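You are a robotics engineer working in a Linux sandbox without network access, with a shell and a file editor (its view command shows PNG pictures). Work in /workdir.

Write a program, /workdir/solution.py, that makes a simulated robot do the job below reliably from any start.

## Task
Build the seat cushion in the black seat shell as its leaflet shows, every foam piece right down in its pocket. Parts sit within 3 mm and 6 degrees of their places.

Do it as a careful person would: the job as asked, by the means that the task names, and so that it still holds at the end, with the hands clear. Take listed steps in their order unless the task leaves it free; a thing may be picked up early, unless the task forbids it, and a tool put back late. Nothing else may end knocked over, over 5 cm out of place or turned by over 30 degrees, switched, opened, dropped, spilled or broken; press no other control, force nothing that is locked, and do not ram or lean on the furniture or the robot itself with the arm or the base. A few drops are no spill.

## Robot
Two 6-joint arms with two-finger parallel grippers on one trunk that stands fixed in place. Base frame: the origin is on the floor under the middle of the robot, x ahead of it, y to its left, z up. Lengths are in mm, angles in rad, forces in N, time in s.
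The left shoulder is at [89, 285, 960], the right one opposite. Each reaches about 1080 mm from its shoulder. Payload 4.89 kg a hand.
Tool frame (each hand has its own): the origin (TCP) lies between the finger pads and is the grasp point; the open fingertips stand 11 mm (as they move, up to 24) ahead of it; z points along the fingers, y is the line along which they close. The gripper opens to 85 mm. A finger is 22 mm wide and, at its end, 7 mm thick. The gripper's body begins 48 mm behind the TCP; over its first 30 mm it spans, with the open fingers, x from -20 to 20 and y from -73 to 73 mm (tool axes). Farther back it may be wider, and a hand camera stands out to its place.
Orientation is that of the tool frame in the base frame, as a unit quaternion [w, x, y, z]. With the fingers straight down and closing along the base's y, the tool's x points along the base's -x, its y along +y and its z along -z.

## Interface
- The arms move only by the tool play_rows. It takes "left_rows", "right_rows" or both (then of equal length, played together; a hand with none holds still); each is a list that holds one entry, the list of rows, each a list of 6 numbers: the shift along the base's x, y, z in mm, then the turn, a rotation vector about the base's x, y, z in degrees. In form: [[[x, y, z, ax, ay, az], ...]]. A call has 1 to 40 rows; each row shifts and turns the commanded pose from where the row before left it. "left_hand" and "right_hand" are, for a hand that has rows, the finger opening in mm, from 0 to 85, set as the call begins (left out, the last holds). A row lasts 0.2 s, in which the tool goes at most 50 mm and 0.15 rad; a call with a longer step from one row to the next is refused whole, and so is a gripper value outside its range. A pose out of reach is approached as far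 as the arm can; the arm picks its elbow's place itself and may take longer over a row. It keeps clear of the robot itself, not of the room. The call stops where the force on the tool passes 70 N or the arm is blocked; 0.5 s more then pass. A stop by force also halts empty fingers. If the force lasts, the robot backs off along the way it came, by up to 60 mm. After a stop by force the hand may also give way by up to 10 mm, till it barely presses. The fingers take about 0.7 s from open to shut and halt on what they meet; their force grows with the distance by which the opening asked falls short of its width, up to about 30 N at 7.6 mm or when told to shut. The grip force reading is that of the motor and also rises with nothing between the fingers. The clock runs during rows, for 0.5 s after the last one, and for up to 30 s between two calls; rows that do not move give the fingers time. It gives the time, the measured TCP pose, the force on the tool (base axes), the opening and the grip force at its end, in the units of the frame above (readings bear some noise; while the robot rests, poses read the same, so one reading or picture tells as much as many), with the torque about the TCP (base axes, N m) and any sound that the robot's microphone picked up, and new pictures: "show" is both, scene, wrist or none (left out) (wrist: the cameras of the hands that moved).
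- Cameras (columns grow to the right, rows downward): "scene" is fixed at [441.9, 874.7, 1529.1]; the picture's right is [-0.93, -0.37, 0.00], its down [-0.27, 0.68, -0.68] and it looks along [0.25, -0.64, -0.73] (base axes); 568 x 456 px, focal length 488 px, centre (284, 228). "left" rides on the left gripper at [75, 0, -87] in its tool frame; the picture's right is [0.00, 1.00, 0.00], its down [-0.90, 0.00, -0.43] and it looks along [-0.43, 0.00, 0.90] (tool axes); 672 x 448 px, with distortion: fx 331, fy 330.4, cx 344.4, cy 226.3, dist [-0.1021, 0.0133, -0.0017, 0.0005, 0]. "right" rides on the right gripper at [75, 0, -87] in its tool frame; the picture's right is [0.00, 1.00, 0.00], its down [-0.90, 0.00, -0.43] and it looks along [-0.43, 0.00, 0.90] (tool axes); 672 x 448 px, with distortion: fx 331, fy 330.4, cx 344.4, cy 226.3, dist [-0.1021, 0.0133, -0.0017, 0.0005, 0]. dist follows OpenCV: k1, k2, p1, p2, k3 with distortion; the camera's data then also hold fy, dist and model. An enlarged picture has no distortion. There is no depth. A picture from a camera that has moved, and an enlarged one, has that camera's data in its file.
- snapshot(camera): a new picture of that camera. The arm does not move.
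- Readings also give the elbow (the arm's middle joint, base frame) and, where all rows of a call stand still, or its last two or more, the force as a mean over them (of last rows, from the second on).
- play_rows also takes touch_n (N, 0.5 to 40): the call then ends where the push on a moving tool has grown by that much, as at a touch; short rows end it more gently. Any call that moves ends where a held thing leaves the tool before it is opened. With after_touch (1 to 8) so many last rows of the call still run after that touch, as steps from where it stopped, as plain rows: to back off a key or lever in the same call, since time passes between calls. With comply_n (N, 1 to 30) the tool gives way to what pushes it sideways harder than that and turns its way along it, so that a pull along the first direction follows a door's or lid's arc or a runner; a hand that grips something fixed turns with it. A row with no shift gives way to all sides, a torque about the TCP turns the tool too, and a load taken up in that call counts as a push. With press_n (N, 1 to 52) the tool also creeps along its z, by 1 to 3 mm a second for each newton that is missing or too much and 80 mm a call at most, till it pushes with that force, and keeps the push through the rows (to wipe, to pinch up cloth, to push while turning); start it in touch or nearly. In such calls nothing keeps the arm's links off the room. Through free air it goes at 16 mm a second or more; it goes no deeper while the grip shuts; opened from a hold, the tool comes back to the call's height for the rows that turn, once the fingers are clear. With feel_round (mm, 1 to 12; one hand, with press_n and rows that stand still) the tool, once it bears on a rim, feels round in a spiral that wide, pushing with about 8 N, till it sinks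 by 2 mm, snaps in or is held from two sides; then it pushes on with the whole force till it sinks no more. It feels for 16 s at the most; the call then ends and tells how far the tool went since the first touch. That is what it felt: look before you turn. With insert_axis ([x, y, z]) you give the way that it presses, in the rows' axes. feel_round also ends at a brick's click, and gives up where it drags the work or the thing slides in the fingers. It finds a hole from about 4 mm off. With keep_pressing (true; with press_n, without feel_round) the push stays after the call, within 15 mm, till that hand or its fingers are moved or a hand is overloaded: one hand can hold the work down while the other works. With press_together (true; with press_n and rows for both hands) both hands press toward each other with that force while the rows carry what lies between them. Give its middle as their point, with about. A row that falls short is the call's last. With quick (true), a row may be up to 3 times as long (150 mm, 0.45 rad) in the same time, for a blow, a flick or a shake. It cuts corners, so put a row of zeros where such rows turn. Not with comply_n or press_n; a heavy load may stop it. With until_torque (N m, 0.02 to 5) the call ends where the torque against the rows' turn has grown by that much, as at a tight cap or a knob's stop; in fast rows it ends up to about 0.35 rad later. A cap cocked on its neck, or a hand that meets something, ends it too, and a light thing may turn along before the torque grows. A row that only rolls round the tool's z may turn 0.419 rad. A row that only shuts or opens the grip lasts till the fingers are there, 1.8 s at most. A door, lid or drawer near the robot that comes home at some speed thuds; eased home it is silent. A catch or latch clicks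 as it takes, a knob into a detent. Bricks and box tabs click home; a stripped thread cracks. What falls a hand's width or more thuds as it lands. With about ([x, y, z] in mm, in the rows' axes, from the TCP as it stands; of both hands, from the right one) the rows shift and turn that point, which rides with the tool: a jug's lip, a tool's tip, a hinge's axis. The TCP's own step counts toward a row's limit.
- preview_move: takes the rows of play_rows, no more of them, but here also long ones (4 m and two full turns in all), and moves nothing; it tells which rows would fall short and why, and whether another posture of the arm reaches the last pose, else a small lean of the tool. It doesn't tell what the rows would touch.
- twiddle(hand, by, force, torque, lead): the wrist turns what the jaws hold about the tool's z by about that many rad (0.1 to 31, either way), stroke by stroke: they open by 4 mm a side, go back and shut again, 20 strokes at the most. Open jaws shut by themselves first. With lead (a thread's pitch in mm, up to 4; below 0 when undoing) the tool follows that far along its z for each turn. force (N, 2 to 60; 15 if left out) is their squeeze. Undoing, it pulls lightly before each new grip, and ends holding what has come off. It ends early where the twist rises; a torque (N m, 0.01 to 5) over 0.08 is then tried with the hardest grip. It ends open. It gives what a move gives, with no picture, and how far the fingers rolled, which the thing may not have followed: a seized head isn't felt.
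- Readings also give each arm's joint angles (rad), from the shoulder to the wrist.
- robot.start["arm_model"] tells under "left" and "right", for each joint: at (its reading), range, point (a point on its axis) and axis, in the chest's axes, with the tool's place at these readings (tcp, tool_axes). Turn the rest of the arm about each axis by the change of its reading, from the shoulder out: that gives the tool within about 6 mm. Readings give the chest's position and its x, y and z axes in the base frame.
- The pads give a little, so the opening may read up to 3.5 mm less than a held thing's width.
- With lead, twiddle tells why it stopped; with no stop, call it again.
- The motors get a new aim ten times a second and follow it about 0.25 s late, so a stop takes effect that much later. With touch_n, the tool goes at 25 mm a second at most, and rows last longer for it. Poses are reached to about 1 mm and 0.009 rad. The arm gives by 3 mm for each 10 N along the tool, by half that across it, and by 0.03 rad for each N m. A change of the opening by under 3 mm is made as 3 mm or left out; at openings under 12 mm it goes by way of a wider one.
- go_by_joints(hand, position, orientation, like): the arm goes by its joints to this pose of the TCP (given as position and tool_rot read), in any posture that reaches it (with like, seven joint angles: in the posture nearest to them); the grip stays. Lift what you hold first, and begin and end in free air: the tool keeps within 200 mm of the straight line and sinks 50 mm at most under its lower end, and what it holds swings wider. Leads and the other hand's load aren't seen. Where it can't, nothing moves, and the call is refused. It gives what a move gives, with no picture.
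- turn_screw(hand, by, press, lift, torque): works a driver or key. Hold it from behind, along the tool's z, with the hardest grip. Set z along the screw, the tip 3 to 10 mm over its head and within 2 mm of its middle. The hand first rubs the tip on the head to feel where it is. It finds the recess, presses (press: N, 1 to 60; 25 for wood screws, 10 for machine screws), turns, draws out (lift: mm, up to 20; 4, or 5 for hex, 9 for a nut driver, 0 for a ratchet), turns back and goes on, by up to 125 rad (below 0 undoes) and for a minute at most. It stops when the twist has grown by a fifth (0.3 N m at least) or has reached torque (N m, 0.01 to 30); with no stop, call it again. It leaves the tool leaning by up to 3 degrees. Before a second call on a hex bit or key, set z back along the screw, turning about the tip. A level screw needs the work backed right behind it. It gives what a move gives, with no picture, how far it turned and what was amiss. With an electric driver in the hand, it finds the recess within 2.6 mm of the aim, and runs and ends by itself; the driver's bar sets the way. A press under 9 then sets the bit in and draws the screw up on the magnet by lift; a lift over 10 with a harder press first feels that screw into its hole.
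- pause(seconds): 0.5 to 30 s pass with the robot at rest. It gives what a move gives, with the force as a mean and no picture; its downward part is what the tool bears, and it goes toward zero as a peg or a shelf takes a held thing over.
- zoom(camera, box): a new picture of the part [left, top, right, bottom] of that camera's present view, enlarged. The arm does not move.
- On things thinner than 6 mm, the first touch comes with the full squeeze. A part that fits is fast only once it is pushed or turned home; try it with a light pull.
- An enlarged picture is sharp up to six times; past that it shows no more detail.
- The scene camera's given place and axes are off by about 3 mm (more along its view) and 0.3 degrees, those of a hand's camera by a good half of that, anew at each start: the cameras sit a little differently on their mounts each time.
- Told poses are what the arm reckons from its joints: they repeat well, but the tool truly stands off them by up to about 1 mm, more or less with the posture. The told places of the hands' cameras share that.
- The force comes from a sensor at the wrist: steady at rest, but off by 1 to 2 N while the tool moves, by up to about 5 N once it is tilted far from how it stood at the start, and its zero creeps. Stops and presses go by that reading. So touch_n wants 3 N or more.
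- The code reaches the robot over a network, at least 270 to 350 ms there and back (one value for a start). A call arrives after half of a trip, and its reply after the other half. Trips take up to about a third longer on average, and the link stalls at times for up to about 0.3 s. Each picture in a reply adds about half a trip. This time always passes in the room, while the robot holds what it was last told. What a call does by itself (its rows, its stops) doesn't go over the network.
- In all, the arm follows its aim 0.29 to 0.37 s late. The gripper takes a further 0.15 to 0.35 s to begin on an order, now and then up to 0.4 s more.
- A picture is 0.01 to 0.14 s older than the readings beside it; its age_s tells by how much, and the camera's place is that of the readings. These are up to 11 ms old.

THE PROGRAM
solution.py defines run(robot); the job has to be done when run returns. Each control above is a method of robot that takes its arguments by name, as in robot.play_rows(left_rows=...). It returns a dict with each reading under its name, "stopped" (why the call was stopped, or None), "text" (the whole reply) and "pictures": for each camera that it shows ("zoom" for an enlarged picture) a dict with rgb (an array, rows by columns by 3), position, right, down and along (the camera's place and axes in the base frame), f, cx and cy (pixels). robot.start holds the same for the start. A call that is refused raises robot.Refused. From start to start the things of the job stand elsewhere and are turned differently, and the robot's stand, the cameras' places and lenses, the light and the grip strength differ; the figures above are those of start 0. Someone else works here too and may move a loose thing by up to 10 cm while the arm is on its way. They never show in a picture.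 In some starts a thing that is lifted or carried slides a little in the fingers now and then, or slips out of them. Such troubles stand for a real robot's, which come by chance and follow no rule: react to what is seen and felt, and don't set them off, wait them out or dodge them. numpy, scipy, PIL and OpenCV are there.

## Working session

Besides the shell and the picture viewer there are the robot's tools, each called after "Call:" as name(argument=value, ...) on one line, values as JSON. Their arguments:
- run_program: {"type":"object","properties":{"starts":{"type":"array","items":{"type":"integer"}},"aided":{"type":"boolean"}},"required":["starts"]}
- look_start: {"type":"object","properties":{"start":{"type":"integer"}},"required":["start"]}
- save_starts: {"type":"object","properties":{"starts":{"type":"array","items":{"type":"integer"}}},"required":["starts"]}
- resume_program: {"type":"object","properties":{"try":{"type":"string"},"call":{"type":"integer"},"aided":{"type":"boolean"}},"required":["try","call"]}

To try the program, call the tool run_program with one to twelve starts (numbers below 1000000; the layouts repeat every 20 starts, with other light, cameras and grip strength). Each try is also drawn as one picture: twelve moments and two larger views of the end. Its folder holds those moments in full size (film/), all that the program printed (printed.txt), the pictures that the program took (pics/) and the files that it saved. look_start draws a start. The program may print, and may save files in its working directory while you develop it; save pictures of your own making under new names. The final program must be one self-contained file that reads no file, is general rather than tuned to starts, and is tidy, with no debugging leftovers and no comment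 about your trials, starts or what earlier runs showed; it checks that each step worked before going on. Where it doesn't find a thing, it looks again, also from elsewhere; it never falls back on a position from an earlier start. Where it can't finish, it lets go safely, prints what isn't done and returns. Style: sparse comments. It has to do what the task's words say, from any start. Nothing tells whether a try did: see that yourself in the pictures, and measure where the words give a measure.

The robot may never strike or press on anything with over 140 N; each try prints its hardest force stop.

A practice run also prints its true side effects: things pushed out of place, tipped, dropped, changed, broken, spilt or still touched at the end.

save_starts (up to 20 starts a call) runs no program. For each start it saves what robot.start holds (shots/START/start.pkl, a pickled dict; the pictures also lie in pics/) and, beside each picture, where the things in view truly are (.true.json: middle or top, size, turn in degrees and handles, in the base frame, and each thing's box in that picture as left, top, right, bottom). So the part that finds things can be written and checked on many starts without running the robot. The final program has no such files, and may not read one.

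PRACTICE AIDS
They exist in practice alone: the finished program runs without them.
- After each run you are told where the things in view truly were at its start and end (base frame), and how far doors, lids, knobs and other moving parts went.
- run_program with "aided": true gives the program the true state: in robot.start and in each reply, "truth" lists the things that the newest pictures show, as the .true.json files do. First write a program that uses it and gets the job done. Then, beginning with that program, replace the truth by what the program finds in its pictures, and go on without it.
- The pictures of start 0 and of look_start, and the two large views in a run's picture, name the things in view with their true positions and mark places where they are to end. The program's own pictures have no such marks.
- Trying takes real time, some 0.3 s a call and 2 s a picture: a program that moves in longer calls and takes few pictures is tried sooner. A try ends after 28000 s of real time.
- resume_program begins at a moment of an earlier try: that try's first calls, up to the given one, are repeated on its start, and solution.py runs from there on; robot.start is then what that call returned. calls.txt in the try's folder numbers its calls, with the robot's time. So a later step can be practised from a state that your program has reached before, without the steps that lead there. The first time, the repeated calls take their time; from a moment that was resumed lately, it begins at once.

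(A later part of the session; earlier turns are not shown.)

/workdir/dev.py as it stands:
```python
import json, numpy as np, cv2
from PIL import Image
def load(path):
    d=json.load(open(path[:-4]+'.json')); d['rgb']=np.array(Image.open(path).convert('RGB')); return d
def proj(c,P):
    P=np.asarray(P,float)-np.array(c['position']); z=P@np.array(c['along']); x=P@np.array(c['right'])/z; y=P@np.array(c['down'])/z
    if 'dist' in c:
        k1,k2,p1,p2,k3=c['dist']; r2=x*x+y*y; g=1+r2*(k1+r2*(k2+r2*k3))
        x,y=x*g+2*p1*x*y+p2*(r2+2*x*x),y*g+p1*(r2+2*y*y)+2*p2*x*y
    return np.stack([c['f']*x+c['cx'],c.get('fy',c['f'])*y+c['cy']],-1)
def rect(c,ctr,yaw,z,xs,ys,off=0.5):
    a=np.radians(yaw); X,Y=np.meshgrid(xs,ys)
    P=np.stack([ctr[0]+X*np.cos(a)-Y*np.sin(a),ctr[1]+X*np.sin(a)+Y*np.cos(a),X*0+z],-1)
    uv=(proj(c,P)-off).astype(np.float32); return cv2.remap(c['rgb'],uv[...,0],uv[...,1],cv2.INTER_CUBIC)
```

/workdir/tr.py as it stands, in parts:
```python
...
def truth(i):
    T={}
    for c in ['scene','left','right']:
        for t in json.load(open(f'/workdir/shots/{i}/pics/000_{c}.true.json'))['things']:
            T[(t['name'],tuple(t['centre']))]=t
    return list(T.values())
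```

Call:
run_program(starts=[19,6,3], aided=true)

```text
start 19: the program ran to its end; ended at 80 s after 35 calls; force stops 0; side effects: none; picture: runs/006_start19/film.png
truly, at the start (base frame, mm): black seat shell middle [536.0, 236.0, 748.0], turned -1.0 degrees; green foam cell middle [406.0, 459.0, 768.0], turned -92.0 degrees; blue foam cell middle [445.0, 641.0, 765.0], turned 110.0 degrees; green foam cell middle [587.0, 70.0, 768.0], turned -110.0 degrees; green foam cell middle [506.0, 399.0, 768.0], turned 173.0 degrees; green foam cell middle [556.0, -9.0, 768.0], turned -82.0 degrees; yellow foam cell middle [460.0, 550.0, 762.0], turned -41.0 degrees; blue foam cell middle [579.0, 559.0, 765.0], turned -92.0 degrees; green foam cell middle [713.0, -103.0, 768.0], turned 95.0 degrees; blue foam cell middle [658.0, 460.0, 765.0], turned 171.0 degrees; yellow foam cell middle [619.0, -99.0, 762.0], turned 108.0 degrees; yellow foam cell middle [618.0, 639.0, 762.0], turned 21.0 degrees; blue foam cell middle [735.0, 571.0, 765.0], turned 73.0 degrees; grey hip guide middle [377.0, -72.0, 781.0], turned -13.0 degrees; grey hip guide middle [725.0, -19.0, 781.0], turned -67.0 degrees; orange knee pommel middle [448.0, -75.0, 782.0], turned 77.0 degrees
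truly, at the end (base frame, mm): black seat shell middle [536.0, 236.0, 748.0], turned -1.0 degrees; green foam cell middle [406.0, 459.0, 768.0], turned -92.0 degrees; blue foam cell middle [445.0, 641.0, 765.0], turned 110.0 degrees; green foam cell middle [587.0, 70.0, 768.0], turned -110.0 degrees; green foam cell middle [506.0, 399.0, 768.0], turned 173.0 degrees; green foam cell middle [556.0, -9.0, 768.0], turned -82.0 degrees; yellow foam cell middle [460.0, 550.0, 762.0], turned -41.0 degrees; blue foam cell middle [579.0, 559.0, 765.0], turned -92.0 degrees; green foam cell middle [713.0, -103.0, 768.0], turned 95.0 degrees; blue foam cell middle [658.0, 460.0, 765.0], turned 171.0 degrees; yellow foam cell middle [619.0, -99.0, 762.0], turned 108.0 degrees; yellow foam cell middle [618.0, 639.0, 762.0], turned 21.0 degrees; blue foam cell middle [735.0, 571.0, 765.0], turned 73.0 degrees; grey hip guide middle [377.0, -72.0, 781.0], turned -13.0 degrees; grey hip guide middle [725.0, -19.0, 781.0], turned -67.0 degrees; orange knee pommel middle [448.0, -75.0, 782.0], turned 77.0 degrees
.0, 0.0, 0.0] [-0.01, 0.0, 0.0] w 85.3 0.1 
 l [500.   0. 990.] e [0.6 0.8 0. ] [-0.   0.  -0.1] F [0.0, 0.1, 0.1] [-0.02, 0.02, 0.02] w 85.3 0.0 
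 l [500.   0. 990.] e [ 0.  -0.4  0.1] [-0.   0.   0.1] F [-0.1, 0.2, 0.0] [-0.03, 0.0, 0.0] w 29.6 0.0 
 l [500.   0. 990.] e [ 0.1 -0.1  0.1] [-0.   0.   0.1] F [0.0, 0.3, -0.1] [-0.05, 0.03, 0.0] w 43.5 0.0 
 l [500.   0. 990.] e [ 0.1 -0.1  0.1] [-0.   0.   0.1] F [0.3, 0.4, -0.3] [-0.06, 0.05, 0.0] w 57.5 0.0 
 l [500.   0. 990.] e [-0.2 -0.1  0.1] [-0.  -0.1  0.2] F [-0.2, 0.4, -0.2] [-0.05, 0.02, -0.01] w 57.5 0.0 
 l [500. 100. 990.] e [ 0.5 -0.1  0. ] [-0.5 -0.1 -0. ] F [0.0, -0.4, -0.4] [0.07, 0.0, -0.02] w 85.3 0.0 
 l [546. 236. 960.] e [0.4 0.1 0.2] [-0.2 -0.1 -0.1] F [-0.4, 0.3, -0.5] [-0.04, -0.06, 0.0] w 85.3 0.1 
 l [546. 236. 880.] e [0.  0.5 0.1] [-0.2 -0.1 -0.1] F [0.2, -0.1, 0.0] [0.03, 0.04, 0.02] w 85.3 0.1 
 l [546. 265. 815.] e [ 0.1 -0.1  0.1] [-0.2 -0.1 -0.1] F [0.2, 0.4, 0.3] [-0.05, 0.05, -0.01] w 85.3 0.1 
 l [546. 236. 960.] e [0.5 0.  0.4] [-0.2 -0.1 -0.1] F [0.0, 0.1, -0.9] [-0.01, 0.02, -0.01] w 85.3 0.2 
 l [539.4 245.4 960. ] e [ 0.3 -0.2  0.2] [-0.1 -0.1  0. ] F [0.2, -0.2, -0.3] [0.02, 0.06, -0.01] w 85.3 0.2 
 l [539.4 245.4 880. ] e [ 0.8 -0.2 -0.3] [-0.1 -0.1 -0.1] F [0.6, 0.7, 0.3] [-0.12, 0.1, -0.01] w 85.3 0.1 
 l [539.4 245.4 960. ] e [ 0.2 -0.4  0.2] [-0.  -0.2  0. ] F [0.1, 0.3, -0.9] [-0.06, 0.01, -0.02] w 85.3 0.1 
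 l [539.4 226.6 960. ] e [0.8 0.7 0.1] [ 0.1  0.1 -0. ] F [0.2, 0.7, -0.1] [-0.08, 0.04, 0.0] w 85.3 0.2 
 l [539.4 226.6 880. ] e [ 1.2  0.5 -0.2] [ 0.1  0.1 -0. ] F [0.4, 0.4, 0.1] [-0.03, 0.06, -0.01] w 85.3 0.1 
 l [539.4 226.6 960. ] e [0.4 0.8 0.3] [ 0.1 -0.1 -0. ] F [0.3, 0.2, -1.0] [-0.03, 0.06, -0.01] w 85.3 0.1 
 l [ 480.  520. 1000.] e [ 0.5  0.7 -0.9] [-0.3  0.2 -0.1] F [0.6, 0.4, -0.7] [-0.05, 0.09, -0.01] w 85.3 0.1 
 r [377. -72. 900.] e [-1.   0.  -0.3] [-0.  -0.1 -0. ] F [0.6, -0.2, 0.4] [0.01, 0.05, 0.02] w 85.3 0.1 
 r [377. -72. 900.] e [-0.7 -0.2 -0.2] [ 0.  -0.1 -0.1] F [0.5, 0.4, -0.2] [-0.07, 0.05, 0.01] w 85.3 0.0 
 r [725. -19. 900.] e [-0.5 -1.  -0.6] [0.2 0.2 0.1] F [0.5, 0.3, 0.1] [-0.06, 0.06, 0.0] w 85.3 0.0 
 r [725. -19. 900.] e [-0.5 -0.2  0. ] [-0.2  0.2  0. ] F [0.4, 0.4, -0.3] [-0.08, 0.04, 0.0] w 85.3 0.1 
 r [448. -75. 900.] e [-0.4 -0.9  0.2] [ 0.1 -0.  -0. ] F [1.1, -0.3, 0.2] [0.05, 0.15, -0.01] w 85.3 0.0 
 r [448. -75. 900.] e [-0.3 -0.9  0.2] [ 0.1  0.  -0.1] F [1.4, 0.3, 0.5] [-0.03, 0.19, 0.01] w 85.3 0.0

start 6: the program ran to its end; ended at 53 s after 18 calls; force stops 0; side effects: none; picture: runs/006_start6/film.png
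truly, at the start (base frame, mm): black seat shell middle [511.0, 113.0, 748.0], turned -91.0 degrees; green foam cell middle [402.0, 490.0, 768.0], turned 137.0 degrees; blue foam cell middle [549.0, 316.0, 765.0], turned -98.0 degrees; green foam cell middle [525.0, -96.0, 768.0], turned -112.0 degrees; green foam cell middle [622.0, 357.0, 768.0], turned -92.0 degrees; green foam cell middle [321.0, -59.0, 768.0], turned -96.0 degrees; yellow foam cell middle [483.0, 473.0, 762.0], turned 93.0 degrees; blue foam cell middle [356.0, 360.0, 765.0], turned 71.0 degrees; green foam cell middle [383.0, -170.0, 768.0], turned -168.0 degrees; blue foam cell middle [351.0, 247.0, 765.0], turned 92.0 degrees; yellow foam cell middle [628.0, -153.0, 762.0], turned -71.0 degrees; yellow foam cell middle [327.0, 70.0, 762.0], turned -163.0 degrees; blue foam cell middle [589.0, 495.0, 765.0], turned -55.0 degrees; grey hip guide middle [627.0, -269.0, 781.0], turned -131.0 degrees; grey hip guide middle [476.0, -207.0, 781.0], turned 170.0 degrees; orange knee pommel middle [738.0, -232.0, 782.0], turned -73.0 degrees
truly, at the end (base frame, mm): black seat shell middle [511.0, 113.0, 748.0], turned -91.0 degrees; green foam cell middle [402.0, 490.0, 768.0], turned 137.0 degrees; blue foam cell middle [549.0, 316.0, 765.0], turned -98.0 degrees; green foam cell middle [525.0, -96.0, 768.0], turned -112.0 degrees; green foam cell middle [622.0, 357.0, 768.0], turned -92.0 degrees; green foam cell middle [321.0, -59.0, 768.0], turned -96.0 degrees; yellow foam cell middle [483.0, 473.0, 762.0], turned 93.0 degrees; blue foam cell middle [356.0, 360.0, 765.0], turned 71.0 degrees; green foam cell middle [383.0, -170.0, 768.0], turned -168.0 degrees; blue foam cell middle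 [351.0, 247.0, 765.0], turned 92.0 degrees; yellow foam cell middle [628.0, -153.0, 762.0], turned -71.0 degrees; yellow foam cell middle [327.0, 70.0, 762.0], turned -163.0 degrees; blue foam cell middle [589.0, 495.0, 765.0], turned -55.0 degrees; grey hip guide middle [627.0, -269.0, 781.0], turned -131.0 degrees; grey hip guide middle [476.0, -207.0, 781.0], turned 170.0 degrees; orange knee pommel middle [738.0, -232.0, 782.0], turned -73.0 degrees
 r [ 450. -450. 1050.] e [-0.4  0.8  0. ] [ 0.2 -0.1 -0. ] F [0.3, 0.6, 0.1] [-0.09, 0.05, -0.01] w 85.2 0.0 
 l [521. 113. 960.] e [ 0.7  0.3 -0.2] [0. 0. 0.] F [-0.5, 0.6, 0.8] [-0.08, -0.06, 0.0] w 85.2 0.1 
 l [521. 113. 880.] e [ 0.  -0.2  0.2] [0. 0. 0.] F [0.3, 0.9, 0.8] [-0.13, 0.04, 0.02] w 85.2 0.1 
 l [521. 142. 815.] e [0.1 0.4 0.2] [0. 0. 0.] F [0.2, 0.5, 0.0] [-0.07, 0.02, 0.02] w 85.2 0.0 
 l [521. 113. 960.] e [0.3 0.6 0.7] [ 0.  -0.1  0. ] F [-0.4, 1.0, 0.2] [-0.14, -0.07, -0.01] w 85.2 0.1 
 l [514.4 122.4 960. ] e [ 0.8  0.3 -0.2] [-0.1  0.1 -0.2] F [1.1, 1.0, 0.3] [-0.14, 0.15, 0.01] w 85.2 0.1 
 l [514.4 122.4 880. ] e [1.  0.3 0.2] [-0.1  0.1 -0.2] F [-1.1, 1.0, 1.1] [-0.14, -0.16, 0.02] w 85.2 0.1 
 l [514.4 122.4 960. ] e [0.6 0.2 0.1] [-0.1 -0.1 -0.2] F [-0.4, 0.0, 0.2] [0.0, -0.05, -0.01] w 85.2 0.0 
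 l [514.4 103.6 960. ] e [1.  1.4 0.1] [0.  0.  0.1] F [-0.4, 0.9, 0.5] [-0.14, -0.07, -0.01] w 85.2 0.0 
 l [514.4 103.6 880. ] e [ 0.8  1.3 -0.3] [0.  0.  0.1] F [0.1, 0.8, 0.8] [-0.12, 0.01, 0.01] w 85.2 0.1 
 l [514.4 103.6 960. ] e [1.  1.2 0. ] [-0.1 -0.1  0.1] F [-0.2, 0.5, -0.2] [-0.06, -0.02, -0.01] w 85.2 0.0 
 l [ 480.  520. 1000.] e [ 1.4  0.9 -0.4] [-0.5  0.  -0.2] F [-0.2, 0.2, 0.2] [-0.01, -0.04, -0.01] w 85.2 0.0 
 r [ 627. -269.  900.] e [-0.2  0.8  0.1] [0.  0.1 0.2] F [0.2, -0.2, 0.3] [0.03, 0.03, -0.01] w 85.2 0.1 
 r [ 627. -269.  900.] e [-0.2  0.8  0.3] [-0.1  0.2 -0.2] F [0.1, 0.3, -0.2] [-0.03, 0.0, 0.0] w 85.2 0.0 
 r [ 476. -207.  900.] e [-0.1  1.5  0.9] [-0.1  0.  -0.1] F [0.6, 0.1, 0.2] [0.0, 0.09, 0.0] w 85.2 0.1 
 r [ 476. -207.  900.] e [-0.1  1.5  0.9] [0.1 0.  0.1] F [0.7, -0.2, 0.1] [0.03, 0.1, 0.01] w 85.2 0.0 
 r [ 738. -232.  900.] e [-0.2  0.8  0.8] [-0.1  0.1 -0.2] F [-0.2, 0.1, -0.1] [-0.03, -0.03, 0.0] w 85.2 0.1 
 r [ 738. -232.  900.] e [-0.2  0.8  0.9] [-0.   0.1  0.1] F [0.5, 0.2, 0.0] [-0.03, 0.08, 0.0] w 85.2 0.0

start 3: the program ran to its end; ended at 53 s after 18 calls; force stops 0; side effects: none; picture: runs/006_start3/film.png
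truly, at the start (base frame, mm): black seat shell middle [729.0, 160.0, 748.0], turned -90.0 degrees; green foam cell middle [598.0, 444.0, 768.0], turned 14.0 degrees; blue foam cell middle [917.0, 285.0, 765.0], turned -33.0 degrees; green foam cell middle [933.0, 136.0, 768.0], turned -160.0 degrees; green foam cell middle [886.0, 393.0, 768.0], turned -8.0 degrees; green foam cell middle [584.0, -33.0, 768.0], turned -178.0 degrees; yellow foam cell middle [777.0, 410.0, 762.0], turned 129.0 degrees; blue foam cell middle [685.0, 400.0, 765.0], turned 143.0 degrees; green foam cell middle [1004.0, -111.0, 768.0], turned 2.0 degrees; blue foam cell middle [934.0, 508.0, 765.0], turned -118.0 degrees; yellow foam cell middle [681.0, -60.0, 762.0], turned 81.0 degrees; yellow foam cell middle [679.0, 503.0, 762.0], turned -106.0 degrees; blue foam cell middle [850.0, 545.0, 765.0], turned 79.0 degrees; grey hip guide middle [636.0, -206.0, 781.0], turned -75.0 degrees; grey hip guide middle [821.0, -59.0, 781.0], turned 58.0 degrees; orange knee pommel middle [804.0, -207.0, 782.0], turned 111.0 degrees
truly, at the end (base frame, mm): black seat shell middle [729.0, 160.0, 748.0], turned -90.0 degrees; blue foam cell middle [917.0, 285.0, 765.0], turned -33.0 degrees; green foam cell middle [933.0, 136.0, 768.0], turned -160.0 degrees; green foam cell middle [886.0, 393.0, 768.0], turned -8.0 degrees; green foam cell middle [584.0, -33.0, 768.0], turned -178.0 degrees; blue foam cell middle [685.0, 400.0, 765.0], turned 143.0 degrees; green foam cell middle [1004.0, -111.0, 768.0], turned 2.0 degrees; yellow foam cell middle [681.0, -60.0, 762.0], turned 81.0 degrees; yellow foam cell middle [679.0, 503.0, 762.0], turned -106.0 degrees; grey hip guide middle [636.0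, -206.0, 781.0], turned -75.0 degrees; grey hip guide middle [821.0, -59.0, 781.0], turned 58.0 degrees; orange knee pommel middle [804.0, -207.0, 782.0], turned 111.0 degrees; green valve carton middle [835.0, -310.0, 749.0], turned -95.0 degrees; red brake shoe carton middle [735.0, -310.0, 749.0], turned -92.0 degrees; blue bearing carton middle [635.0, -310.0, 749.0], turned -89.0 degrees; white spares box inner wall middle [740.0, -421.0, 741.0], turned to -0.0 degrees (shut 90.0, open 0.0)
truly, parts that move: white spares box inner wall turns from 90 (shut) to 0 (open) degrees: -0 at the start, -0 to -0 on the way, -0 at the end
 r [ 450. -450. 1050.] e [ 0.4 -0.1  0.1] [ 0.2 -0.1  0. ] F [0.0, -0.1, -0.8] [0.02, 0.01, 0.0] w 85.1 0.0 
 l [739. 160. 960.] e [-0.6 -0.7  0.2] [0. 0. 0.] F [-0.1, 0.5, 0.1] [-0.08, -0.02, -0.02] w 85.1 0.1 
 l [739. 160. 880.] e [-0.1 -0.4  0.2] [0. 0. 0.] F [-1.0, -0.2, -0.4] [0.05, -0.13, 0.0] w 85.1 0.1 
 l [739. 189. 815.] e [-0.5 -0.1  1. ] [0. 0. 0.] F [-0.7, -0.5, -0.3] [0.07, -0.11, 0.0] w 85.1 0.0 
 l [739. 160. 960.] e [-0.6  0.4  0.1] [0. 0. 0.] F [-0.3, -0.3, -0.5] [0.03, -0.04, -0.01] w 85.1 0.1 
 l [732.4 169.4 960. ] e [-0.  -0.8  0.1] [-0.  0.  0.] F [-0.1, -0.2, -0.2] [0.05, -0.04, -0.01] w 85.1 0.1 
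 l [732.4 169.4 880. ] e [ 0.3 -0.8 -0.1] [-0.   0.  -0.1] F [-0.1, -0.2, 0.0] [0.04, -0.02, 0.01] w 85.1 0.1 
 l [732.4 169.4 960. ] e [-0.4 -0.6  0.3] [-0.1 -0.1 -0.1] F [-0.1, 0.0, -0.2] [0.01, -0.03, -0.01] w 85.1 0.0 
 l [732.4 150.6 960. ] e [-0.   0.1  0.7] [-0.   0.2  0.1] F [-0.1, 0.1, -0.2] [0.0, -0.02, -0.01] w 85.1 0.1 
 l [732.4 150.6 880. ] e [ 0.2 -0.  -0.4] [-0.   0.2  0.1] F [-0.2, -0.2, -0.1] [0.02, -0.02, 0.01] w 85.1 0.0 
 l [732.4 150.6 960. ] e [0.2 0.1 0.5] [-0.   0.2  0.1] F [-0.4, -0.2, -0.6] [0.03, -0.06, -0.01] w 85.1 0.0 
 l [ 480.  520. 1000.] e [ 0.  -0.7  0.1] [-0.3 -0.1 -0.1] F [0.3, -0.1, -0.1] [0.03, 0.04, -0.01] w 85.1 0.0 
 r [ 636. -206.  900.] e [-0.4 -0.1  0.5] [-0.2  0.2  0.1] F [-0.7, -0.8, -0.3] [0.12, -0.11, -0.02] w 85.1 0.0 
 r [ 636. -206.  900.] e [-0.5 -0.2  0.1] [-0.   0.   0.2] F [0.2, -0.2, -0.9] [0.04, 0.02, -0.01] w 85.1 0.0 
 r [821. -59. 900.] e [-0.5 -0.9 -0.2] [-0.   0.3 -0. ] F [-0.9, -0.1, -0.7] [0.04, -0.12, -0.01] w 85.1 0.1 
 r [821. -59. 900.] e [-0.5 -1.  -0.1] [-0.1  0.1 -0.1] F [-0.7, -0.7, -0.4] [0.11, -0.11, -0.02] w 85.1 0.2 
 r [ 804. -207.  900.] e [ 0.1 -0.6 -0.2] [-0.  -0.1 -0.2] F [-0.4, -0.1, 0.2] [0.02, -0.06, -0.01] w 85.1 0.1 
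 r [ 804. -207.  900.] e [ 0.  -0.4 -0.4] [ 0.1 -0.1  0.2] F [-0.1, 0.7, -0.5] [-0.1, -0.03, 0.0] w 85.1 0.2
```

```bash
cd /workdir; python3 - <<'E'
from dev import *; import glob
F=sorted(glob.glob('runs/006_start19/pics/*zoom.png')); print(F)
out=[]
for f,side in zip(F[-4:],(0,0,0,1)):
    c=load(f); a=np.arctan2(0-c['position'][1],500-c['position'][0]); h=np.array([np.sin(a),-np.cos(a),0])
    k=3.; ys=np.arange(-80,80,1/k) if not side else np.arange(-110,110,1/k); zs=np.arange(150,-30,-1/k)
    Y,Z=np.meshgrid(ys,zs); P=np.array([500,0,990])+Y[...,None]*h+Z[...,None]*np.array([0,0,1])
    uv=(proj(c,P)-.5).astype(np.float32); im=cv2.remap(c['rgb'],uv[...,0],uv[...,1],1); im=np.clip(im*2.,0,255).astype(np.uint8)
    for y in range(int(ys[0]),110,10):
        for z in range(-30,150,10): cv2.circle(im,(int((y-ys[0])*k),int((150-z)*k)),2 if y%50==0 and z%50==0 else 0,(255,0,0),-1)
    out.append(im)
Image.fromarray(np.hstack([out[0],out[2],out[3]])).save('view/a.png')
E
```

```text
['runs/006_start19/pics/002_zoom.png', 'runs/006_start19/pics/003_zoom.png', 'runs/006_start19/pics/004_zoom.png', 'runs/006_start19/pics/005_zoom.png', 'runs/006_start19/pics/007_zoom.png', 'runs/006_start19/pics/008_zoom.png', 'runs/006_start19/pics/014_zoom.png', 'runs/006_start19/pics/016_zoom.png', 'runs/006_start19/pics/019_zoom.png', 'runs/006_start19/pics/021_zoom.png']
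```

View /workdir/view/a.png

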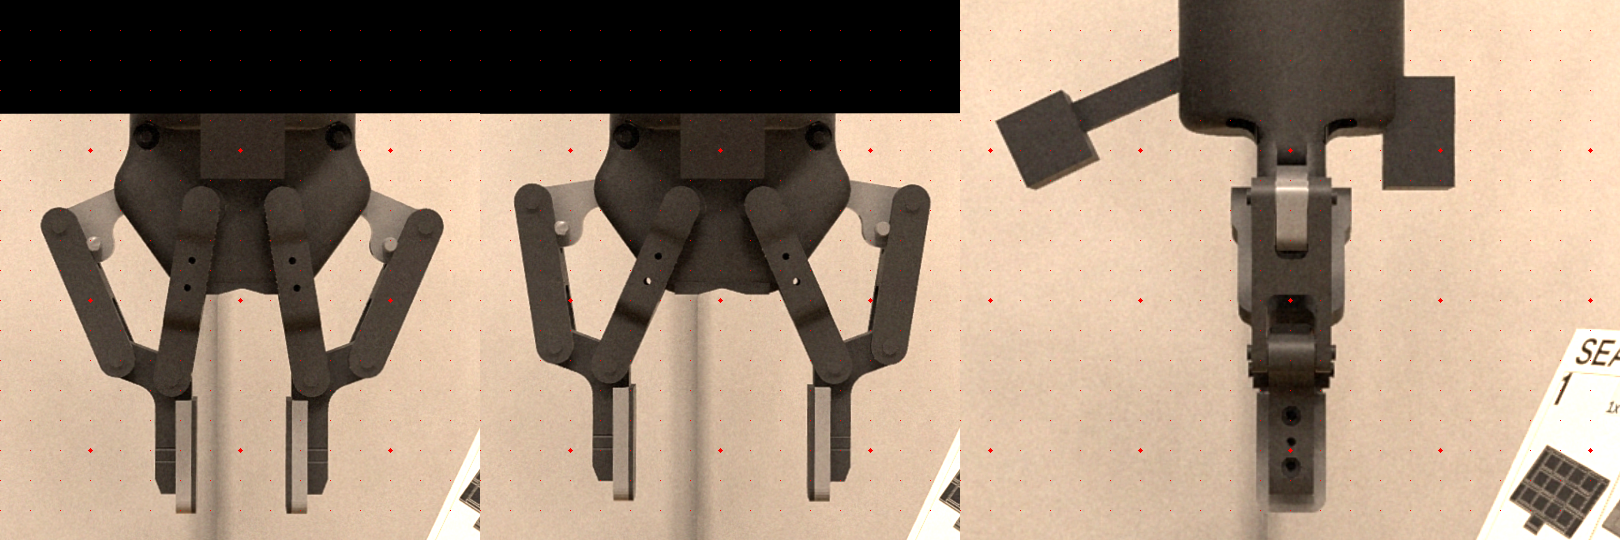

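```bash
mkdir -p /workdir/src; cd /workdir; cat > src/a_base.py <<'E'
"""Builds the seat cushion: three rows of foam cells, two hip guides, the knee pommel.

Parts and shell are found by fitting their outlines in the hand cameras' pictures.
A pose is a 4 x 4 matrix in mm. A part's frame has its origin under the middle of
its foot, z up and y across the faces that the fingers take.
"""
import itertools
from dataclasses import dataclass

import cv2
import numpy as np
from scipy.spatial.transform import Rotation

HANDS = ("left", "right")
UP = np.array([0.0, 0.0, 1.0])


def pose(position=(0, 0, 0), yaw=0.0, pitch=0.0, roll=0.0):
    T = np.eye(4)
    T[:3, :3] = Rotation.from_euler("ZYX", [yaw, pitch, roll], degrees=True).as_matrix()
    T[:3, 3] = position
    return T


def apply(T, points):
    return np.asarray(points, float) @ T[:3, :3].T + T[:3, 3]


def inverse(T):
    return np.linalg.inv(T)


def shifted(T, by):
    T = T.copy()
    T[:3, 3] += by
    return T


def yaw_of(T):
    """Heading of a frame, taken from its y axis so that a pitch doesn't matter."""
    return np.degrees(np.arctan2(-T[0, 1], T[1, 1]))


def lean_of(T):
    return np.degrees(np.arccos(np.clip(T[2, 2], -1, 1)))


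def wrap(angle, period=360.0):
    return (angle + period / 2) % period - period / 2


def gap(A, B):
    return np.hypot(*(A[:2, 3] - B[:2, 3]))


@dataclass(frozen=True)
class Box:
    """A box with rounded edges."""
    middle: tuple
    size: tuple
    radius: float = 0.0

    def corners(self, inset=0.0):
        signs = np.array(list(itertools.product((-1, 1), repeat=3)))
        return self.middle + signs * (np.array(self.size) / 2 - inset)

    def distance(self, points):
        q = np.abs(points - self.middle) - (np.array(self.size) / 2 - self.radius)
        return np.linalg.norm(np.maximum(q, 0), axis=-1) + np.minimum(q.max(-1), 0) - self.radius


def slab(x, y, z, radius=0.0):
    lo, hi = np.sort(np.array([x, y, z], float), axis=1).T
    return Box(tuple((lo + hi) / 2), tuple(hi - lo), radius)


E
cat > src/c_view.py <<'E'
class View:
    """A picture with its camera, its colours taken relative to the bench's wood."""

    def __init__(self, picture, wood=None):
        self.rgb = cv2.GaussianBlur(picture["rgb"].astype(np.float32), (0, 0), 0.7)
        self.height, self.width = self.rgb.shape[:2]
        self.eye = np.array(picture["position"], float)
        self.axes = np.array([picture[k] for k in ("right", "down", "along")], float)
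        self.focal = np.array([picture["f"], picture.get("fy", picture["f"])])
        self.centre = np.array([picture["cx"], picture["cy"]]) - 0.5
        self.dist = np.array(picture.get("dist", np.zeros(5)), float)
        self.open = np.ones(self.rgb.shape[:2], np.uint8)
        self.masks = {}
        soft = cv2.GaussianBlur(self.rgb, (0, 0), 0.7) + 3
        chroma = np.log(soft[..., ::2] / soft[..., 1:2])
        self.wood = self.wood_colour(soft, chroma, wood)
        self.chroma = chroma - np.log(self.wood[::2] / self.wood[1])
        self.light = soft[..., 1] / self.wood[1]

    @staticmethod
    def wood_colour(soft, chroma, hint):
        soft, chroma = soft[::3, ::3].reshape(-1, 3), chroma[::3, ::3].reshape(-1, 2)
        middle = np.array(WOOD if hint is None else np.log(hint[::2] / hint[1]))
        for radius in (0.17, 0.12, 0.09) if hint is None else (0.09,):
            near = (np.linalg.norm(chroma - middle, axis=1) < radius) & (soft[:, 1] > 45)
            if near.sum() < 200:
                return np.exp([middle[0], 0, middle[1]]) * 100
            middle = np.median(chroma[near], axis=0)
        return np.exp([middle[0], 0, middle[1]]) * np.median(soft[near, 1])

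    def flat(self, points):
        local = (np.asarray(points, float) - self.eye) @ self.axes.T
        return local[..., :2] / np.maximum(local[..., 2:], 1e-3)

    def project(self, points):
        xy = self.flat(points)
        k1, k2, p1, p2, k3 = self.dist
        x, y = xy[..., 0], xy[..., 1]
        r2 = np.minimum(x * x + y * y, 2.5)
        g = 1 + r2 * (k1 + r2 * (k2 + r2 * k3))
        skew = np.stack([2 * p1 * x * y + p2 * (r2 + 2 * x * x), 2 * p2 * x * y + p1 * (r2 + 2 * y * y)], -1)
        bent = xy * g[..., None] + np.clip(skew, -0.05, 0.05)
        return np.clip(bent * self.focal + self.centre, -5000, 5000)

    def ground(self, pixel, z):
        xy = (np.array(pixel, float) - self.centre) / self.focal
        x, y = cv2.undistortPoints(xy.reshape(1, 1, 2), np.eye(3), self.dist)[0, 0]
        ray = np.array([x, y, 1.0]) @ self.axes
        return self.eye + ray * (z - self.eye[2]) / min(ray[2], -0.02)

    def scale(self, point):
        """Pixels to the mm at that point."""
        return self.focal[0] / max((point - self.eye) @ self.axes[2], 20.0)

    @staticmethod
    def sample(image, pixels):
        pixels = np.asarray(pixels, np.float32)
        if pixels.ndim == 2:
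            return View.sample(image, pixels[None])[0]
        return cv2.remap(image, pixels[..., 0], pixels[..., 1], cv2.INTER_LINEAR)

    def mask(self, colour):
        """How much each pixel looks like that colour, from 0 to 1."""
        if colour not in self.masks:
            a, b, radius = COLOURS[colour]
            off = np.hypot(self.chroma[..., 0] - a, self.chroma[..., 1] - b)
            m = np.clip(0.5 + (radius - off) / 0.12, 0, 1)
            if colour == "black":
                m = np.maximum(m, self.light < 0.17) * np.clip((0.85 - self.light) / 0.15, 0, 1)
            elif colour == "grey":
                m = m * np.clip((self.light - 0.4) / 0.14, 0, 1) * np.clip((1.9 - self.light) / 0.2, 0, 1)
            else:
                m = m * np.clip((self.light - 0.12) / 0.1, 0, 1)
            self.masks[colour] = m.astype(np.float32)
        return self.masks[colour]

    def paint(self, shapes, grow=0):
        """The pixels covered by these (boxes, pose) pairs."""
        image = np.zeros((self.height, self.width), np.uint8)
        for boxes, T in shapes:
            for box in boxes:
                rim = apply(T, box_outline(self, box, T))
                if ((rim - self.eye) @ self.axes[2]).min() > 5:
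                    cv2.fillPoly(image, [np.round(self.project(subdivide(rim, 10.0)[0]) * 8).astype(np.int32)], 1, shift=3)
        return cv2.dilate(image, np.ones((2 * grow + 1,) * 2, np.uint8)) if grow else image

    def hide(self, shapes, grow=3):
        self.open = self.open & (1 - self.paint(shapes, grow))

    def visible(self, pixels, allowed=None):
        allowed = self.open if allowed is None else allowed
        u, v = np.round(pixels).astype(int).T
        inside = (u > 2) & (v > 2) & (u < self.width - 3) & (v < self.height - 3)
        return inside & (allowed[v.clip(0, self.height - 1), u.clip(0, self.width - 1)] > 0)


def box_outline(view, box, T):
    """The polygon, in the body's frame, along which the box's outline is seen."""
    points = box.corners(box.radius)
    if box.radius:
        ray = apply(inverse(T), view.eye) - points
        far = np.linalg.norm(ray, axis=1, keepdims=True)
        ray /= far
        u = np.cross(ray, [0.36, 0.48, 0.8])
        u /= np.linalg.norm(u, axis=1, keepdims=True)
        angles = np.linspace(0, 2 * np.pi, 28 if box.radius > 3 else 8, endpoint=False)[:, None, None]
        lift = np.minimum(box.radius / far, 0.9)
        ring = np.sqrt(1 - lift ** 2) * (np.cos(angles) * u + np.sin(angles) * np.cross(ray, u)) + lift * ray
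        points = (points + box.radius * ring).reshape(-1, 3)
    flat = np.clip(view.flat(apply(T, points)), -50, 50).astype(np.float32)
    return points[cv2.convexHull(flat, returnPoints=False)[:, 0]]


def subdivide(polygon, step):
    """Evenly spaced points (and the corners, for coarse steps) on a polygon, with its direction there."""
    closed = np.vstack([polygon, polygon[:1]])
    sides = np.diff(closed, axis=0)
    lengths = np.linalg.norm(sides, axis=1) + 1e-9
    ends = np.concatenate([[0], np.cumsum(lengths)])
    at = np.arange(step / 2, ends[-1], step)
    if step >= 10:
        at = np.sort(np.concatenate([at, ends[:-1]]))
    k = np.clip(np.searchsorted(ends, at, "right") - 1, 0, len(sides) - 1)
    along = sides[k] / lengths[k, None]
    return closed[k] + along * (at - ends[k])[:, None], along


def outline(view, boxes, T, step):
    """Points of the body's outline in its own frame, their pixels and the outward normals there."""
    rims = [box_outline(view, box, T) for box in boxes]
    flats = [view.flat(apply(T, rim)) for rim in rims]
    points, along = [], []
    for i, rim in enumerate(rims):
        p, a = subdivide(rim, step)
        xy = view.flat(apply(T, p))
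        keep = np.ones(len(p), bool)
        for other in flats[:i] + flats[i + 1:]:
            side = np.roll(other, -1, 0) - other
            side /= np.linalg.norm(side, axis=1, keepdims=True) + 1e-12
            rel = xy[:, None] - other
            keep &= (side[:, 0] * rel[..., 1] - side[:, 1] * rel[..., 0]).min(1) < -0.15 / view.focal[0]
        points.append(p[keep])
        along.append(a[keep])
    return with_normals(view, T, np.vstack(points), np.vstack(along))


def with_normals(view, T, points, along):
    pixels = view.project(apply(T, points))
    tangent = view.project(apply(T, points + 0.5 * along)) - pixels
    tangent /= np.linalg.norm(tangent, axis=1, keepdims=True) + 1e-9
    return points, pixels, np.stack([tangent[:, 1], -tangent[:, 0]], 1)


def peak(score, offsets):
    """Where each row is highest, to a fraction of a step, and how high."""
    rows = np.arange(len(score))
    k = score[:, 1:-1].argmax(1) + 1
    a, b, c = score[rows, k - 1], score[rows, k], score[rows, k + 1]
    fraction = np.clip(0.5 * (c - a) / np.maximum(2 * b - a - c, 1e-6), -0.5, 0.5)
    return offsets[k] + fraction * (offsets[1] - offsets[0]), k


def outline_edges(view, body, T, reach, allowed):
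    """For outline points: (point, found pixel, normal, weight), searched within reach mm."""
    scale = view.scale(T[:3, 3])
    points, pixels, normals = outline(view, body.boxes, T, float(np.clip(3.5 / scale, body.step, 9.0)))
    seen = view.visible(pixels, allowed)
    points, pixels, normals = points[seen], pixels[seen], normals[seen]
    if not len(points):
        return points, pixels, normals, np.zeros(0)
    span = max(reach * scale, 2.0)
    offsets = np.arange(-np.ceil(span) - 4, np.ceil(span) + 4.1, 0.5)
    probes = pixels[:, None] + offsets[:, None] * normals[:, None]
    rgb, inside = view.sample(view.rgb, probes), view.sample(view.mask(body.colour), probes)
    outside = view.sample(view.mask("wood"), probes) if body.colour == "black" else 1 - inside
    inner = (inside[:, 1:-15] + inside[:, 4:-12]) / 2
    outer = (outside[:, 15:-1] + outside[:, 12:-4]) / 2
    slope = np.linalg.norm(rgb[:, 9:-7] - rgb[:, 7:-9], axis=2)
    offsets, step = offsets[8:-8], inner * outer
    gate = np.minimum(1, 2 * cv2.dilate(step, np.ones((1, 3))))
    at, k = peak(slope * gate * np.exp(-0.3 * (offsets / span) ** 2), offsets)
    found = pixels + at[:, None] * normals
    rows = np.arange(len(k))
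    weight = (step[rows, k] > 0.3) * np.clip(slope[rows, k] / 5 - 0.3, 0, 1) * view.visible(found, allowed)
    return points, found, normals, weight


def rib_lines(view, T, reach, allowed):
    """The same for the middles of the shell's ribs, which are lighter than their flanks."""
    seen = view.visible(view.project(apply(T, RIB_POINTS)), allowed)
    points, along = RIB_POINTS[seen], RIB_ALONG[seen]
    if len(points) < 4:
        return points[:0], np.zeros((0, 2)), np.zeros((0, 2)), np.zeros(0)
    across = np.cross(along, UP)
    offsets = np.arange(-np.ceil(reach) - 3, np.ceil(reach) + 3.1, 0.25)
    strip = points[:, None] + offsets[:, None] * across[:, None]
    level = np.log(view.rgb.mean(2) + 8)
    profile = np.mean([view.sample(level, view.project(apply(T, strip + d * along[:, None])))
                       for d in np.linspace(-2.5, 2.5, 7)], axis=0)
    rise = profile[:, 7:-17] - profile[:, 1:-23]
    fall = profile[:, 17:-7] - profile[:, 23:-1]
    score = np.sqrt(np.maximum(rise, 0) * np.maximum(fall, 0))
    at, k = peak(score, offsets[12:-12])
    middles = points + at[:, None] * across
    dark = np.ones(len(points), bool)
    for d in (-3, 0, 3):
        pixels = view.project(apply(T, middles + d * across))
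        dark &= (view.sample(view.mask("black"), pixels) > 0.5) & view.visible(pixels, allowed)
    normals = with_normals(view, T, points, along)[2]
    weight = dark * np.clip(score[np.arange(len(k)), k] / 0.08 - 0.3, 0, 1) * 0.6
    return points, view.project(apply(T, middles)), normals, weight


@dataclass
class Fit:
    T: np.ndarray
    share: float        # of the outline in view that lies on edges
    count: int
    spread: np.ndarray  # standard errors along and about the body's axes


def fit(views, body, guess, sigma, reaches=(8, 5, 3, 2, 1.5), hidden=(), squash=1.0, home=None):
    """Moves the body from the guess till its outline lies on the pictures' edges.

    sigma says how far it may stray from home (the guess, if not given) along and about its axes.
    """
    sigma = np.array(sigma, float) * np.repeat([1, np.pi / 180], 3)
    free = np.flatnonzero(sigma)
    home = guess if home is None else home
    pivot = np.array([0, 0, body.grip])
    S = np.diag([1, squash, 1, 1])

    def place(x):
        D = np.eye(4)
        D[:3, :3] = cv2.Rodrigues(x[3:])[0]
        D[:3, 3] = x[:3] + pivot - D[:3, :3] @ pivot
        return home @ D

    start = inverse(home) @ guess
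    x = np.concatenate([apply(start, pivot) - pivot, Rotation.from_matrix(start[:3, :3]).as_rotvec()])
    allowed = [v.open & (1 - v.paint(hidden, 2)) if len(hidden) else v.open for v in views]
    spread = np.full(6, np.inf)
    for reach in reaches:
        T = place(x) @ S
        groups = [(v, *outline_edges(v, body, T, reach, a)) for v, a in zip(views, allowed)]
        if body.colour == "black" and reach <= 3:
            groups += [(v, *rib_lines(v, T, reach, a)) for v, a in zip(views, allowed) if v.scale(T[:3, 3]) > 0.9]
        weight = np.concatenate([g[4] for g in groups])
        if weight.sum() < 6:
            return Fit(place(x), 0.0, 0, spread)
        pixel = np.concatenate([np.full(len(g[4]), g[0].scale(T[:3, 3])) for g in groups])

        def errors(x):
            T = place(x) @ S
            return np.concatenate([((v.project(apply(T, p)) - q) * n).sum(1) for v, p, q, n, _ in groups])

        e = errors(x)
        nudges = np.diag(np.repeat([0.05, 0.001], 3))[free]
        J = np.stack([(errors(x + d) - e) / d.sum() for d in nudges], 1)
        soft = np.maximum(0.7, 0.3 * reach * pixel)
        move = np.zeros(len(free))
        for _ in range(4):
            w = weight / (1 + ((e + J @ move) / soft) ** 2) ** 2 / EDGE_NOISE ** 2
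            H = J.T @ (J * w[:, None]) + np.diag(sigma[free] ** -2)
            move = -np.linalg.solve(H, J.T @ (w * e) + x[free] / sigma[free] ** 2)
        x[free] += move
        spread = np.zeros(6)
        spread[free] = np.sqrt(np.diag(np.linalg.inv(H)))
    good = (weight > 0.15) & (np.abs(e + J @ move) < np.maximum(1.0, 0.6 * pixel))
    return Fit(place(x), float(good.mean()), int(good.sum()), spread * np.repeat([1, 180 / np.pi], 3))


E
cat > src/b_model.py <<'E'
@dataclass(frozen=True)
class Body:
    name: str
    colour: str
    boxes: tuple
    grip: float = 0.0   # height of the TCP over the foot
    turns: int = 1      # how many ways round it is the same
    step: float = 1.5

    @property
    def height(self):
        return max(b.middle[2] + b.size[2] / 2 for b in self.boxes)

    @property
    def thickness(self):
        return self.boxes[1].size[1]


def foam(name, colour, foot, block, height, radius, grip, turns):
    boxes = (Box((0, 0, 6), (*foot, 12), 1.5), Box((0, 0, height / 2), (*block, height), radius))
    return Body(name, colour, boxes, grip, turns)


YELLOW = foam("yellow cell", "yellow", (52, 52), (36, 36), 44, 7, 42, 4)
BLUE = foam("blue cell", "blue", (52, 52), (36, 36), 50, 7, 42, 4)
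GREEN = foam("green cell", "green", (52, 52), (36, 36), 56, 7, 44, 4)
GUIDE = foam("hip guide", "grey", (110, 24), (100, 20), 82, 9, 74, 2)
POMMEL = foam("knee pommel", "orange", (52, 36), (44, 28), 85, 13, 74, 2)
KINDS = (YELLOW, BLUE, GREEN, GUIDE, POMMEL)

# The shell's frame: x to the right and y to the back as in the leaflet's view from above.
PITCH, FLOOR, RIM = 57.6, 5.0, 17.0
BACK, SIDE, FRONT, TAB = 107.0, 145.4, -106.0, 28.8
SHELL = Body("shell", "black", (
    slab((-151, 151), (-71, 112), (0, FLOOR), 2),
    slab((-34, 34), (-112, -60), (0, FLOOR), 2),
    slab((-SIDE - 2, SIDE + 2), (BACK - 2 * PITCH - 2, BACK + 2), (0, RIM), 1),
    slab((-2 * PITCH - 2, 2 * PITCH + 2), (BACK - 3 * PITCH - 2, BACK), (0, RIM), 1),
    slab((-TAB - 2, TAB + 2), (FRONT - 2, -60), (0, RIM), 1)), step=4.0)


def ribs():
    runs = []
    for i, j in itertools.product(range(-2, 3), range(3)):
        runs.append(((i * PITCH, BACK - j * PITCH), (i * PITCH, BACK - (j + 1) * PITCH)))
    for i, j in itertools.product(range(-2, 2), range(1, 3)):
        runs.append(((i * PITCH, BACK - j * PITCH), ((i + 1) * PITCH, BACK - j * PITCH)))
    points, along = [], []
    for a, b in np.array(runs):
        for share in np.linspace(0.14, 0.86, 8):
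            points.append([*(a + share * (b - a)), RIM - 0.5])
            along.append([*(b - a) / PITCH, 0])
    return np.array(points), np.array(along)


RIB_POINTS, RIB_ALONG = ribs()

# Colours as log(red / green), log(blue / green); all but WOOD relative to the wood, with a tolerance.
WOOD = (0.23, -0.35)
COLOURS = {"wood": (0.0, 0.0, 0.19), "black": (-0.19, 0.31, 0.2), "grey": (-0.19, 0.31, 0.18),
           "yellow": (-0.03, -0.68, 0.3), "blue": (-0.62, 0.72, 0.28), "green": (-0.79, -0.24, 0.36),
           "orange": (0.49, -0.62, 0.28)}
EDGE_NOISE = 1.0


E
cat > lib.py <<'E'
import glob
exec(''.join(open(f).read() for f in sorted(glob.glob('/workdir/src/*.py'))))
import json,re
from PIL import Image
def load(path):
    d=json.load(open(path[:-4]+'.json')); d['rgb']=np.array(Image.open(path).convert('RGB')); return d
KIND={'yellow':YELLOW,'blue':BLUE,'green':GREEN,'grey':GUIDE,'orange':POMMEL,'black':SHELL}
def true_things(i):
    from tr import truth
    out=[]
    for t in truth(i%20):
        b=KIND[t['name'].split()[0]]; out.append((b,pose([*t['centre'][:2],740],t['yaw']+(90 if b is GUIDE else 0))))
    return out
def draw(v,items,k=1,gain=1.5):
    im=cv2.resize(np.clip(v.rgb*gain,0,255).astype(np.uint8),None,fx=k,fy=k,interpolation=cv2.INTER_CUBIC)
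    for b,T,*c in items:
        for p in outline(v,b.boxes,T,3.)[1]: cv2.circle(im,tuple(np.round((p+.5)*k-.5).astype(int).tolist()),0 if k<2 else 1,c[0] if c else (255,0,255),-1)
    return im
np.set_printoptions(precision=2,suppress=True,linewidth=200)
E
cat > shape.py <<'E'
from lib import *
from scipy.optimize import least_squares
import dataclasses
data=[]
for run,st in (('004_start18',18),('006_start19',19),('006_start6',6),('006_start3',3)):
    for f in sorted(glob.glob(f'runs/{run}/pics/*.png'))[3:]:
        if st==18 and 13<=int(f.split('/')[-1][:3])<=22: continue
        v=View(load(f))
        for b,T in true_things(st):
            if b is SHELL: continue
            px=v.project(apply(T,np.vstack([x.corners() for x in b.boxes])))
            if v.scale(T[:3,3])>1.1 and v.visible(px).all() and (px[:,1].max()<275 or 'zoom' in f): data.append((b,v,T))
def mk(b,p):
    h=p[6]
    return dataclasses.replace(b,boxes=(Box((0,0,p[2]/2),(p[0],p[1],p[2]),p[7]),Box((0,0,h/2),(p[3],p[4],h),p[5])))
for b in KINDS:
    D=[d for d in data if d[0] is b][:24]; B=b.boxes
    p=np.array([*B[0].size,*B[1].size[:2],B[1].radius,b.height,B[0].radius],float); p0=p.copy()
    for it in range(4):
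        body=mk(b,p); obs=[]
        for _,v,T in D:
            F=fit([v],body,T,[5,5,1,.2,.2,5])
            if F.share>.6:
                P,q,n,w=outline_edges(v,body,F.T,2.,v.open); obs.append((v,F.T,q[w>.5],n[w>.5]))
        def res(z):
            body=mk(b,z[:8]); r=[(z[:8]-p0)/np.array([.1,.1,5,5,5,5,.1,1])*3]
            for k,(v,T,q,n) in enumerate(obs):
                d=z[8+4*k:12+4*k]; TT=T@pose(d[:3],d[3]); px=outline(v,body.boxes,TT,.5); j=np.linalg.norm(q[:,None]-px[1],axis=2).argmin(1)
                r+= [((q-px[1][j])*px[2][j]).sum(1),[(TT[2,3]-740)]]
            return np.concatenate(r)
        if it==0: print(b.name,len(D),len(obs))
        obs=obs[:10]
        s=least_squares(res,np.r_[p,np.zeros(4*len(obs))],loss='cauchy',f_scale=.5,max_nfev=4,diff_step=None)
        p=s.x[:8]
        if it==1: break
    print('  ',p,np.median(abs(s.fun)))
E
time python3 shape.py
```

```text
yellow cell 9 9
   [52.01 51.99 14.28 35.85 35.71  6.91 44.    1.87] 0.23552176262127622
blue cell 3 3
   [52.   52.   14.19 35.99 35.96  7.   50.    1.53] 0.08084538034086108
green cell 10 9
   [52.   51.99 14.33 35.82 35.84  7.09 56.    1.95] 0.11497269738486052
hip guide 10 8
   [110.    23.83  14.11 102.96  21.03   9.88  82.     2.07] 0.2011061613957703
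knee pommel 9 8
   [52.   35.97 14.47 45.61 31.96 14.2  84.99  2.28] 0.24207399008570535
real	0m34.985s
user	0m35.692s
sys	0m0.595s
```

```bash
cd /workdir; sed -i 's/Box((0, 0, 6), (\*foot, 12), 1.5)/Box((0, 0, 7), (*foot, 14), 2)/; s/(100, 20), 82, 9,/(103, 21), 82, 10,/; s/(44, 28), 85, 13,/(46, 32), 85, 14,/' src/b_model.py
cat > shellba.py <<'E'
from lib import *
import lib, copy
from scipy.optimize import least_squares
data=[]
runs=(('004_start18',18),('006_start19',19),('006_start6',6),('006_start3',3))
for si,(run,st) in enumerate(runs):
    T0=[T for b,T in true_things(st) if b is SHELL][0]
    for f in sorted(glob.glob(f'runs/{run}/pics/*.png'))[3:]:
        if st==18 and not f.endswith(('002_zoom.png','004_zoom.png','003_left.png')): continue
        if st!=18 and 'left' not in f: continue
        v=View(load(f))
        if 'zoom' not in f: v.open[270:,:240]=0; v.open[270:,445:]=0; v.open[420:]=0
        oth=[(b.boxes,T) for b,T in true_things(st) if b is not SHELL]; v.hide(oth,6)
        F=fit([v],SHELL,T0,[5,5,3,.5,.5,3])
        if F.count>60: data.append((si,v,F.T,T0))
names='pitch back side front tab W2 pb pf tw tf wall floor py'.split()
p0=np.array([57.6,107,145.4,-106,28.8,151,112,-71,34,-112,2,5,57.6])
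def mk(p):
    P,B,S,Fr,Tb,W2,pb,pf,tw,tf,w,fl,PY=p
    return Body('s','black',(slab((-W2,W2),(pf,pb),(0,fl),2),slab((-tw,tw),(tf,-60),(0,fl),2),slab((-S-w,S+w),(B-2*PY-w,B+w),(0,17),1),slab((-2*P-w,2*P+w),(B-3*PY-w,B),(0,17),1),slab((-Tb-w,Tb+w),(Fr-w,-60),(0,17),1)),step=4.)
p=p0.copy(); obs=[]
for si,v,T,T0 in data:
    P,q,n,w=outline_edges(v,SHELL,T,3.,v.open); k=w>.5
    # plate corners have a larger radius than the model
    k&=~((abs(P[:,0])>143)&((P[:,1]<-63)|(P[:,1]>104))&(P[:,2]<6))
    P2,q2,n2,w2=rib_lines(v,T,2.,v.open); k2=w2>.4
    obs.append((q[k],n[k],P2[k2],q2[k2],n2[k2]))
N=len(data); print(N)
def res(z,split=False):
    p=z[:13]; body=mk(p); r=[(p-p0)/3]; cam=z[13:37].reshape(4,6); sp=z[37:49].reshape(4,3); per=z[49:].reshape(N,6)
    r+=[(cam/[1.7,1.7,1.7,.17,.17,.17]).ravel(),(per/[.3,.3,.3,.05,.05,.05]).ravel(),(sp/.4).ravel()]; out=[]
    for k,((si,v,T,T0),(q,n,P2,q2,n2)) in enumerate(zip(data,obs)):
        u=copy.copy(v); c=cam[si]+per[k]; u.eye=v.eye+c[:3]@v.axes; u.axes=cv2.Rodrigues(np.radians(c[3:]))[0]@v.axes
        TT=T0@pose([*sp[si,:2],0],sp[si,2]); px=outline(u,body.boxes,TT,2.); j=np.linalg.norm(q[:,None]-px[1],axis=2).argmin(1)
        Q=P2.copy(); Q[:,0]*=p[0]/PITCH; Q[:,1]=p[1]+(Q[:,1]-BACK)*p[12]/PITCH
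        a,b=((q-px[1][j])*px[2][j]).sum(1),((q2-u.project(apply(TT,Q)))*n2).sum(1); r+=[a,b]; out.append((np.median(abs(a)),len(a),np.median(abs(b)),len(b),np.median(b)))
    return out if split else np.concatenate(r)
z=np.r_[p0,np.zeros(36+6*N)]
for it in range(4):
    e=res(z); J=np.stack([(res(z+d)-e)/.02 for d in np.eye(len(z))*.02],1); w=1/(1+(e/.7)**2); w[:len(z)]=1
    z=z-np.linalg.solve(J.T@(J*w[:,None]),J.T@(w*e))
print(dict(zip(names,z[:13].round(2).tolist()))); print(z[13:37].reshape(4,6)); print(z[37:49].reshape(4,3)); print(np.array(res(z,True))[::2])
E
time python3 shellba.py
```

```text
24
{'pitch': 57.49, 'back': 107.07, 'side': 145.58, 'front': -107.92, 'tab': 28.88, 'W2': 150.48, 'pb': 111.92, 'pf': -69.75, 'tw': 32.89, 'tf': -112.31, 'wall': 2.18, 'floor': 6.43, 'py': 57.63}
[[ 0.75 -0.28  0.04 -0.12  0.17  0.14]
 [ 1.34  1.22  1.23  0.05  0.03  0.1 ]
 [ 1.05  0.14 -1.7  -0.17 -0.    0.01]
 [ 1.62  0.95  2.58  0.01  0.09 -0.07]]
[[ 0.04  0.26 -0.14]
 [-0.4  -0.17 -0.34]
 [ 0.54  0.83 -0.08]
 [-0.22 -0.39  0.04]]
[[  0.15 251.     0.21 184.     0.03]
 [  0.14  52.     0.21 138.    -0.06]
 [  0.17 162.     0.26 154.    -0.2 ]
 [  0.15 249.     0.18 184.    -0.17]
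 [  0.19 211.     0.17 179.    -0.01]
 [  0.14 253.     0.15 184.    -0.04]
 [  0.2  143.     0.21 137.    -0.07]
 [  0.13 179.     0.16 167.     0.02]
 [  0.14 183.     0.14 170.    -0.01]
 [  0.1  183.     0.21 174.    -0.12]
 [  0.21 192.     0.11 176.     0.01]
 [  0.2  191.     0.14 175.    -0.02]]
real	1m57.662s
user	1m57.062s
sys	0m0.362s
```

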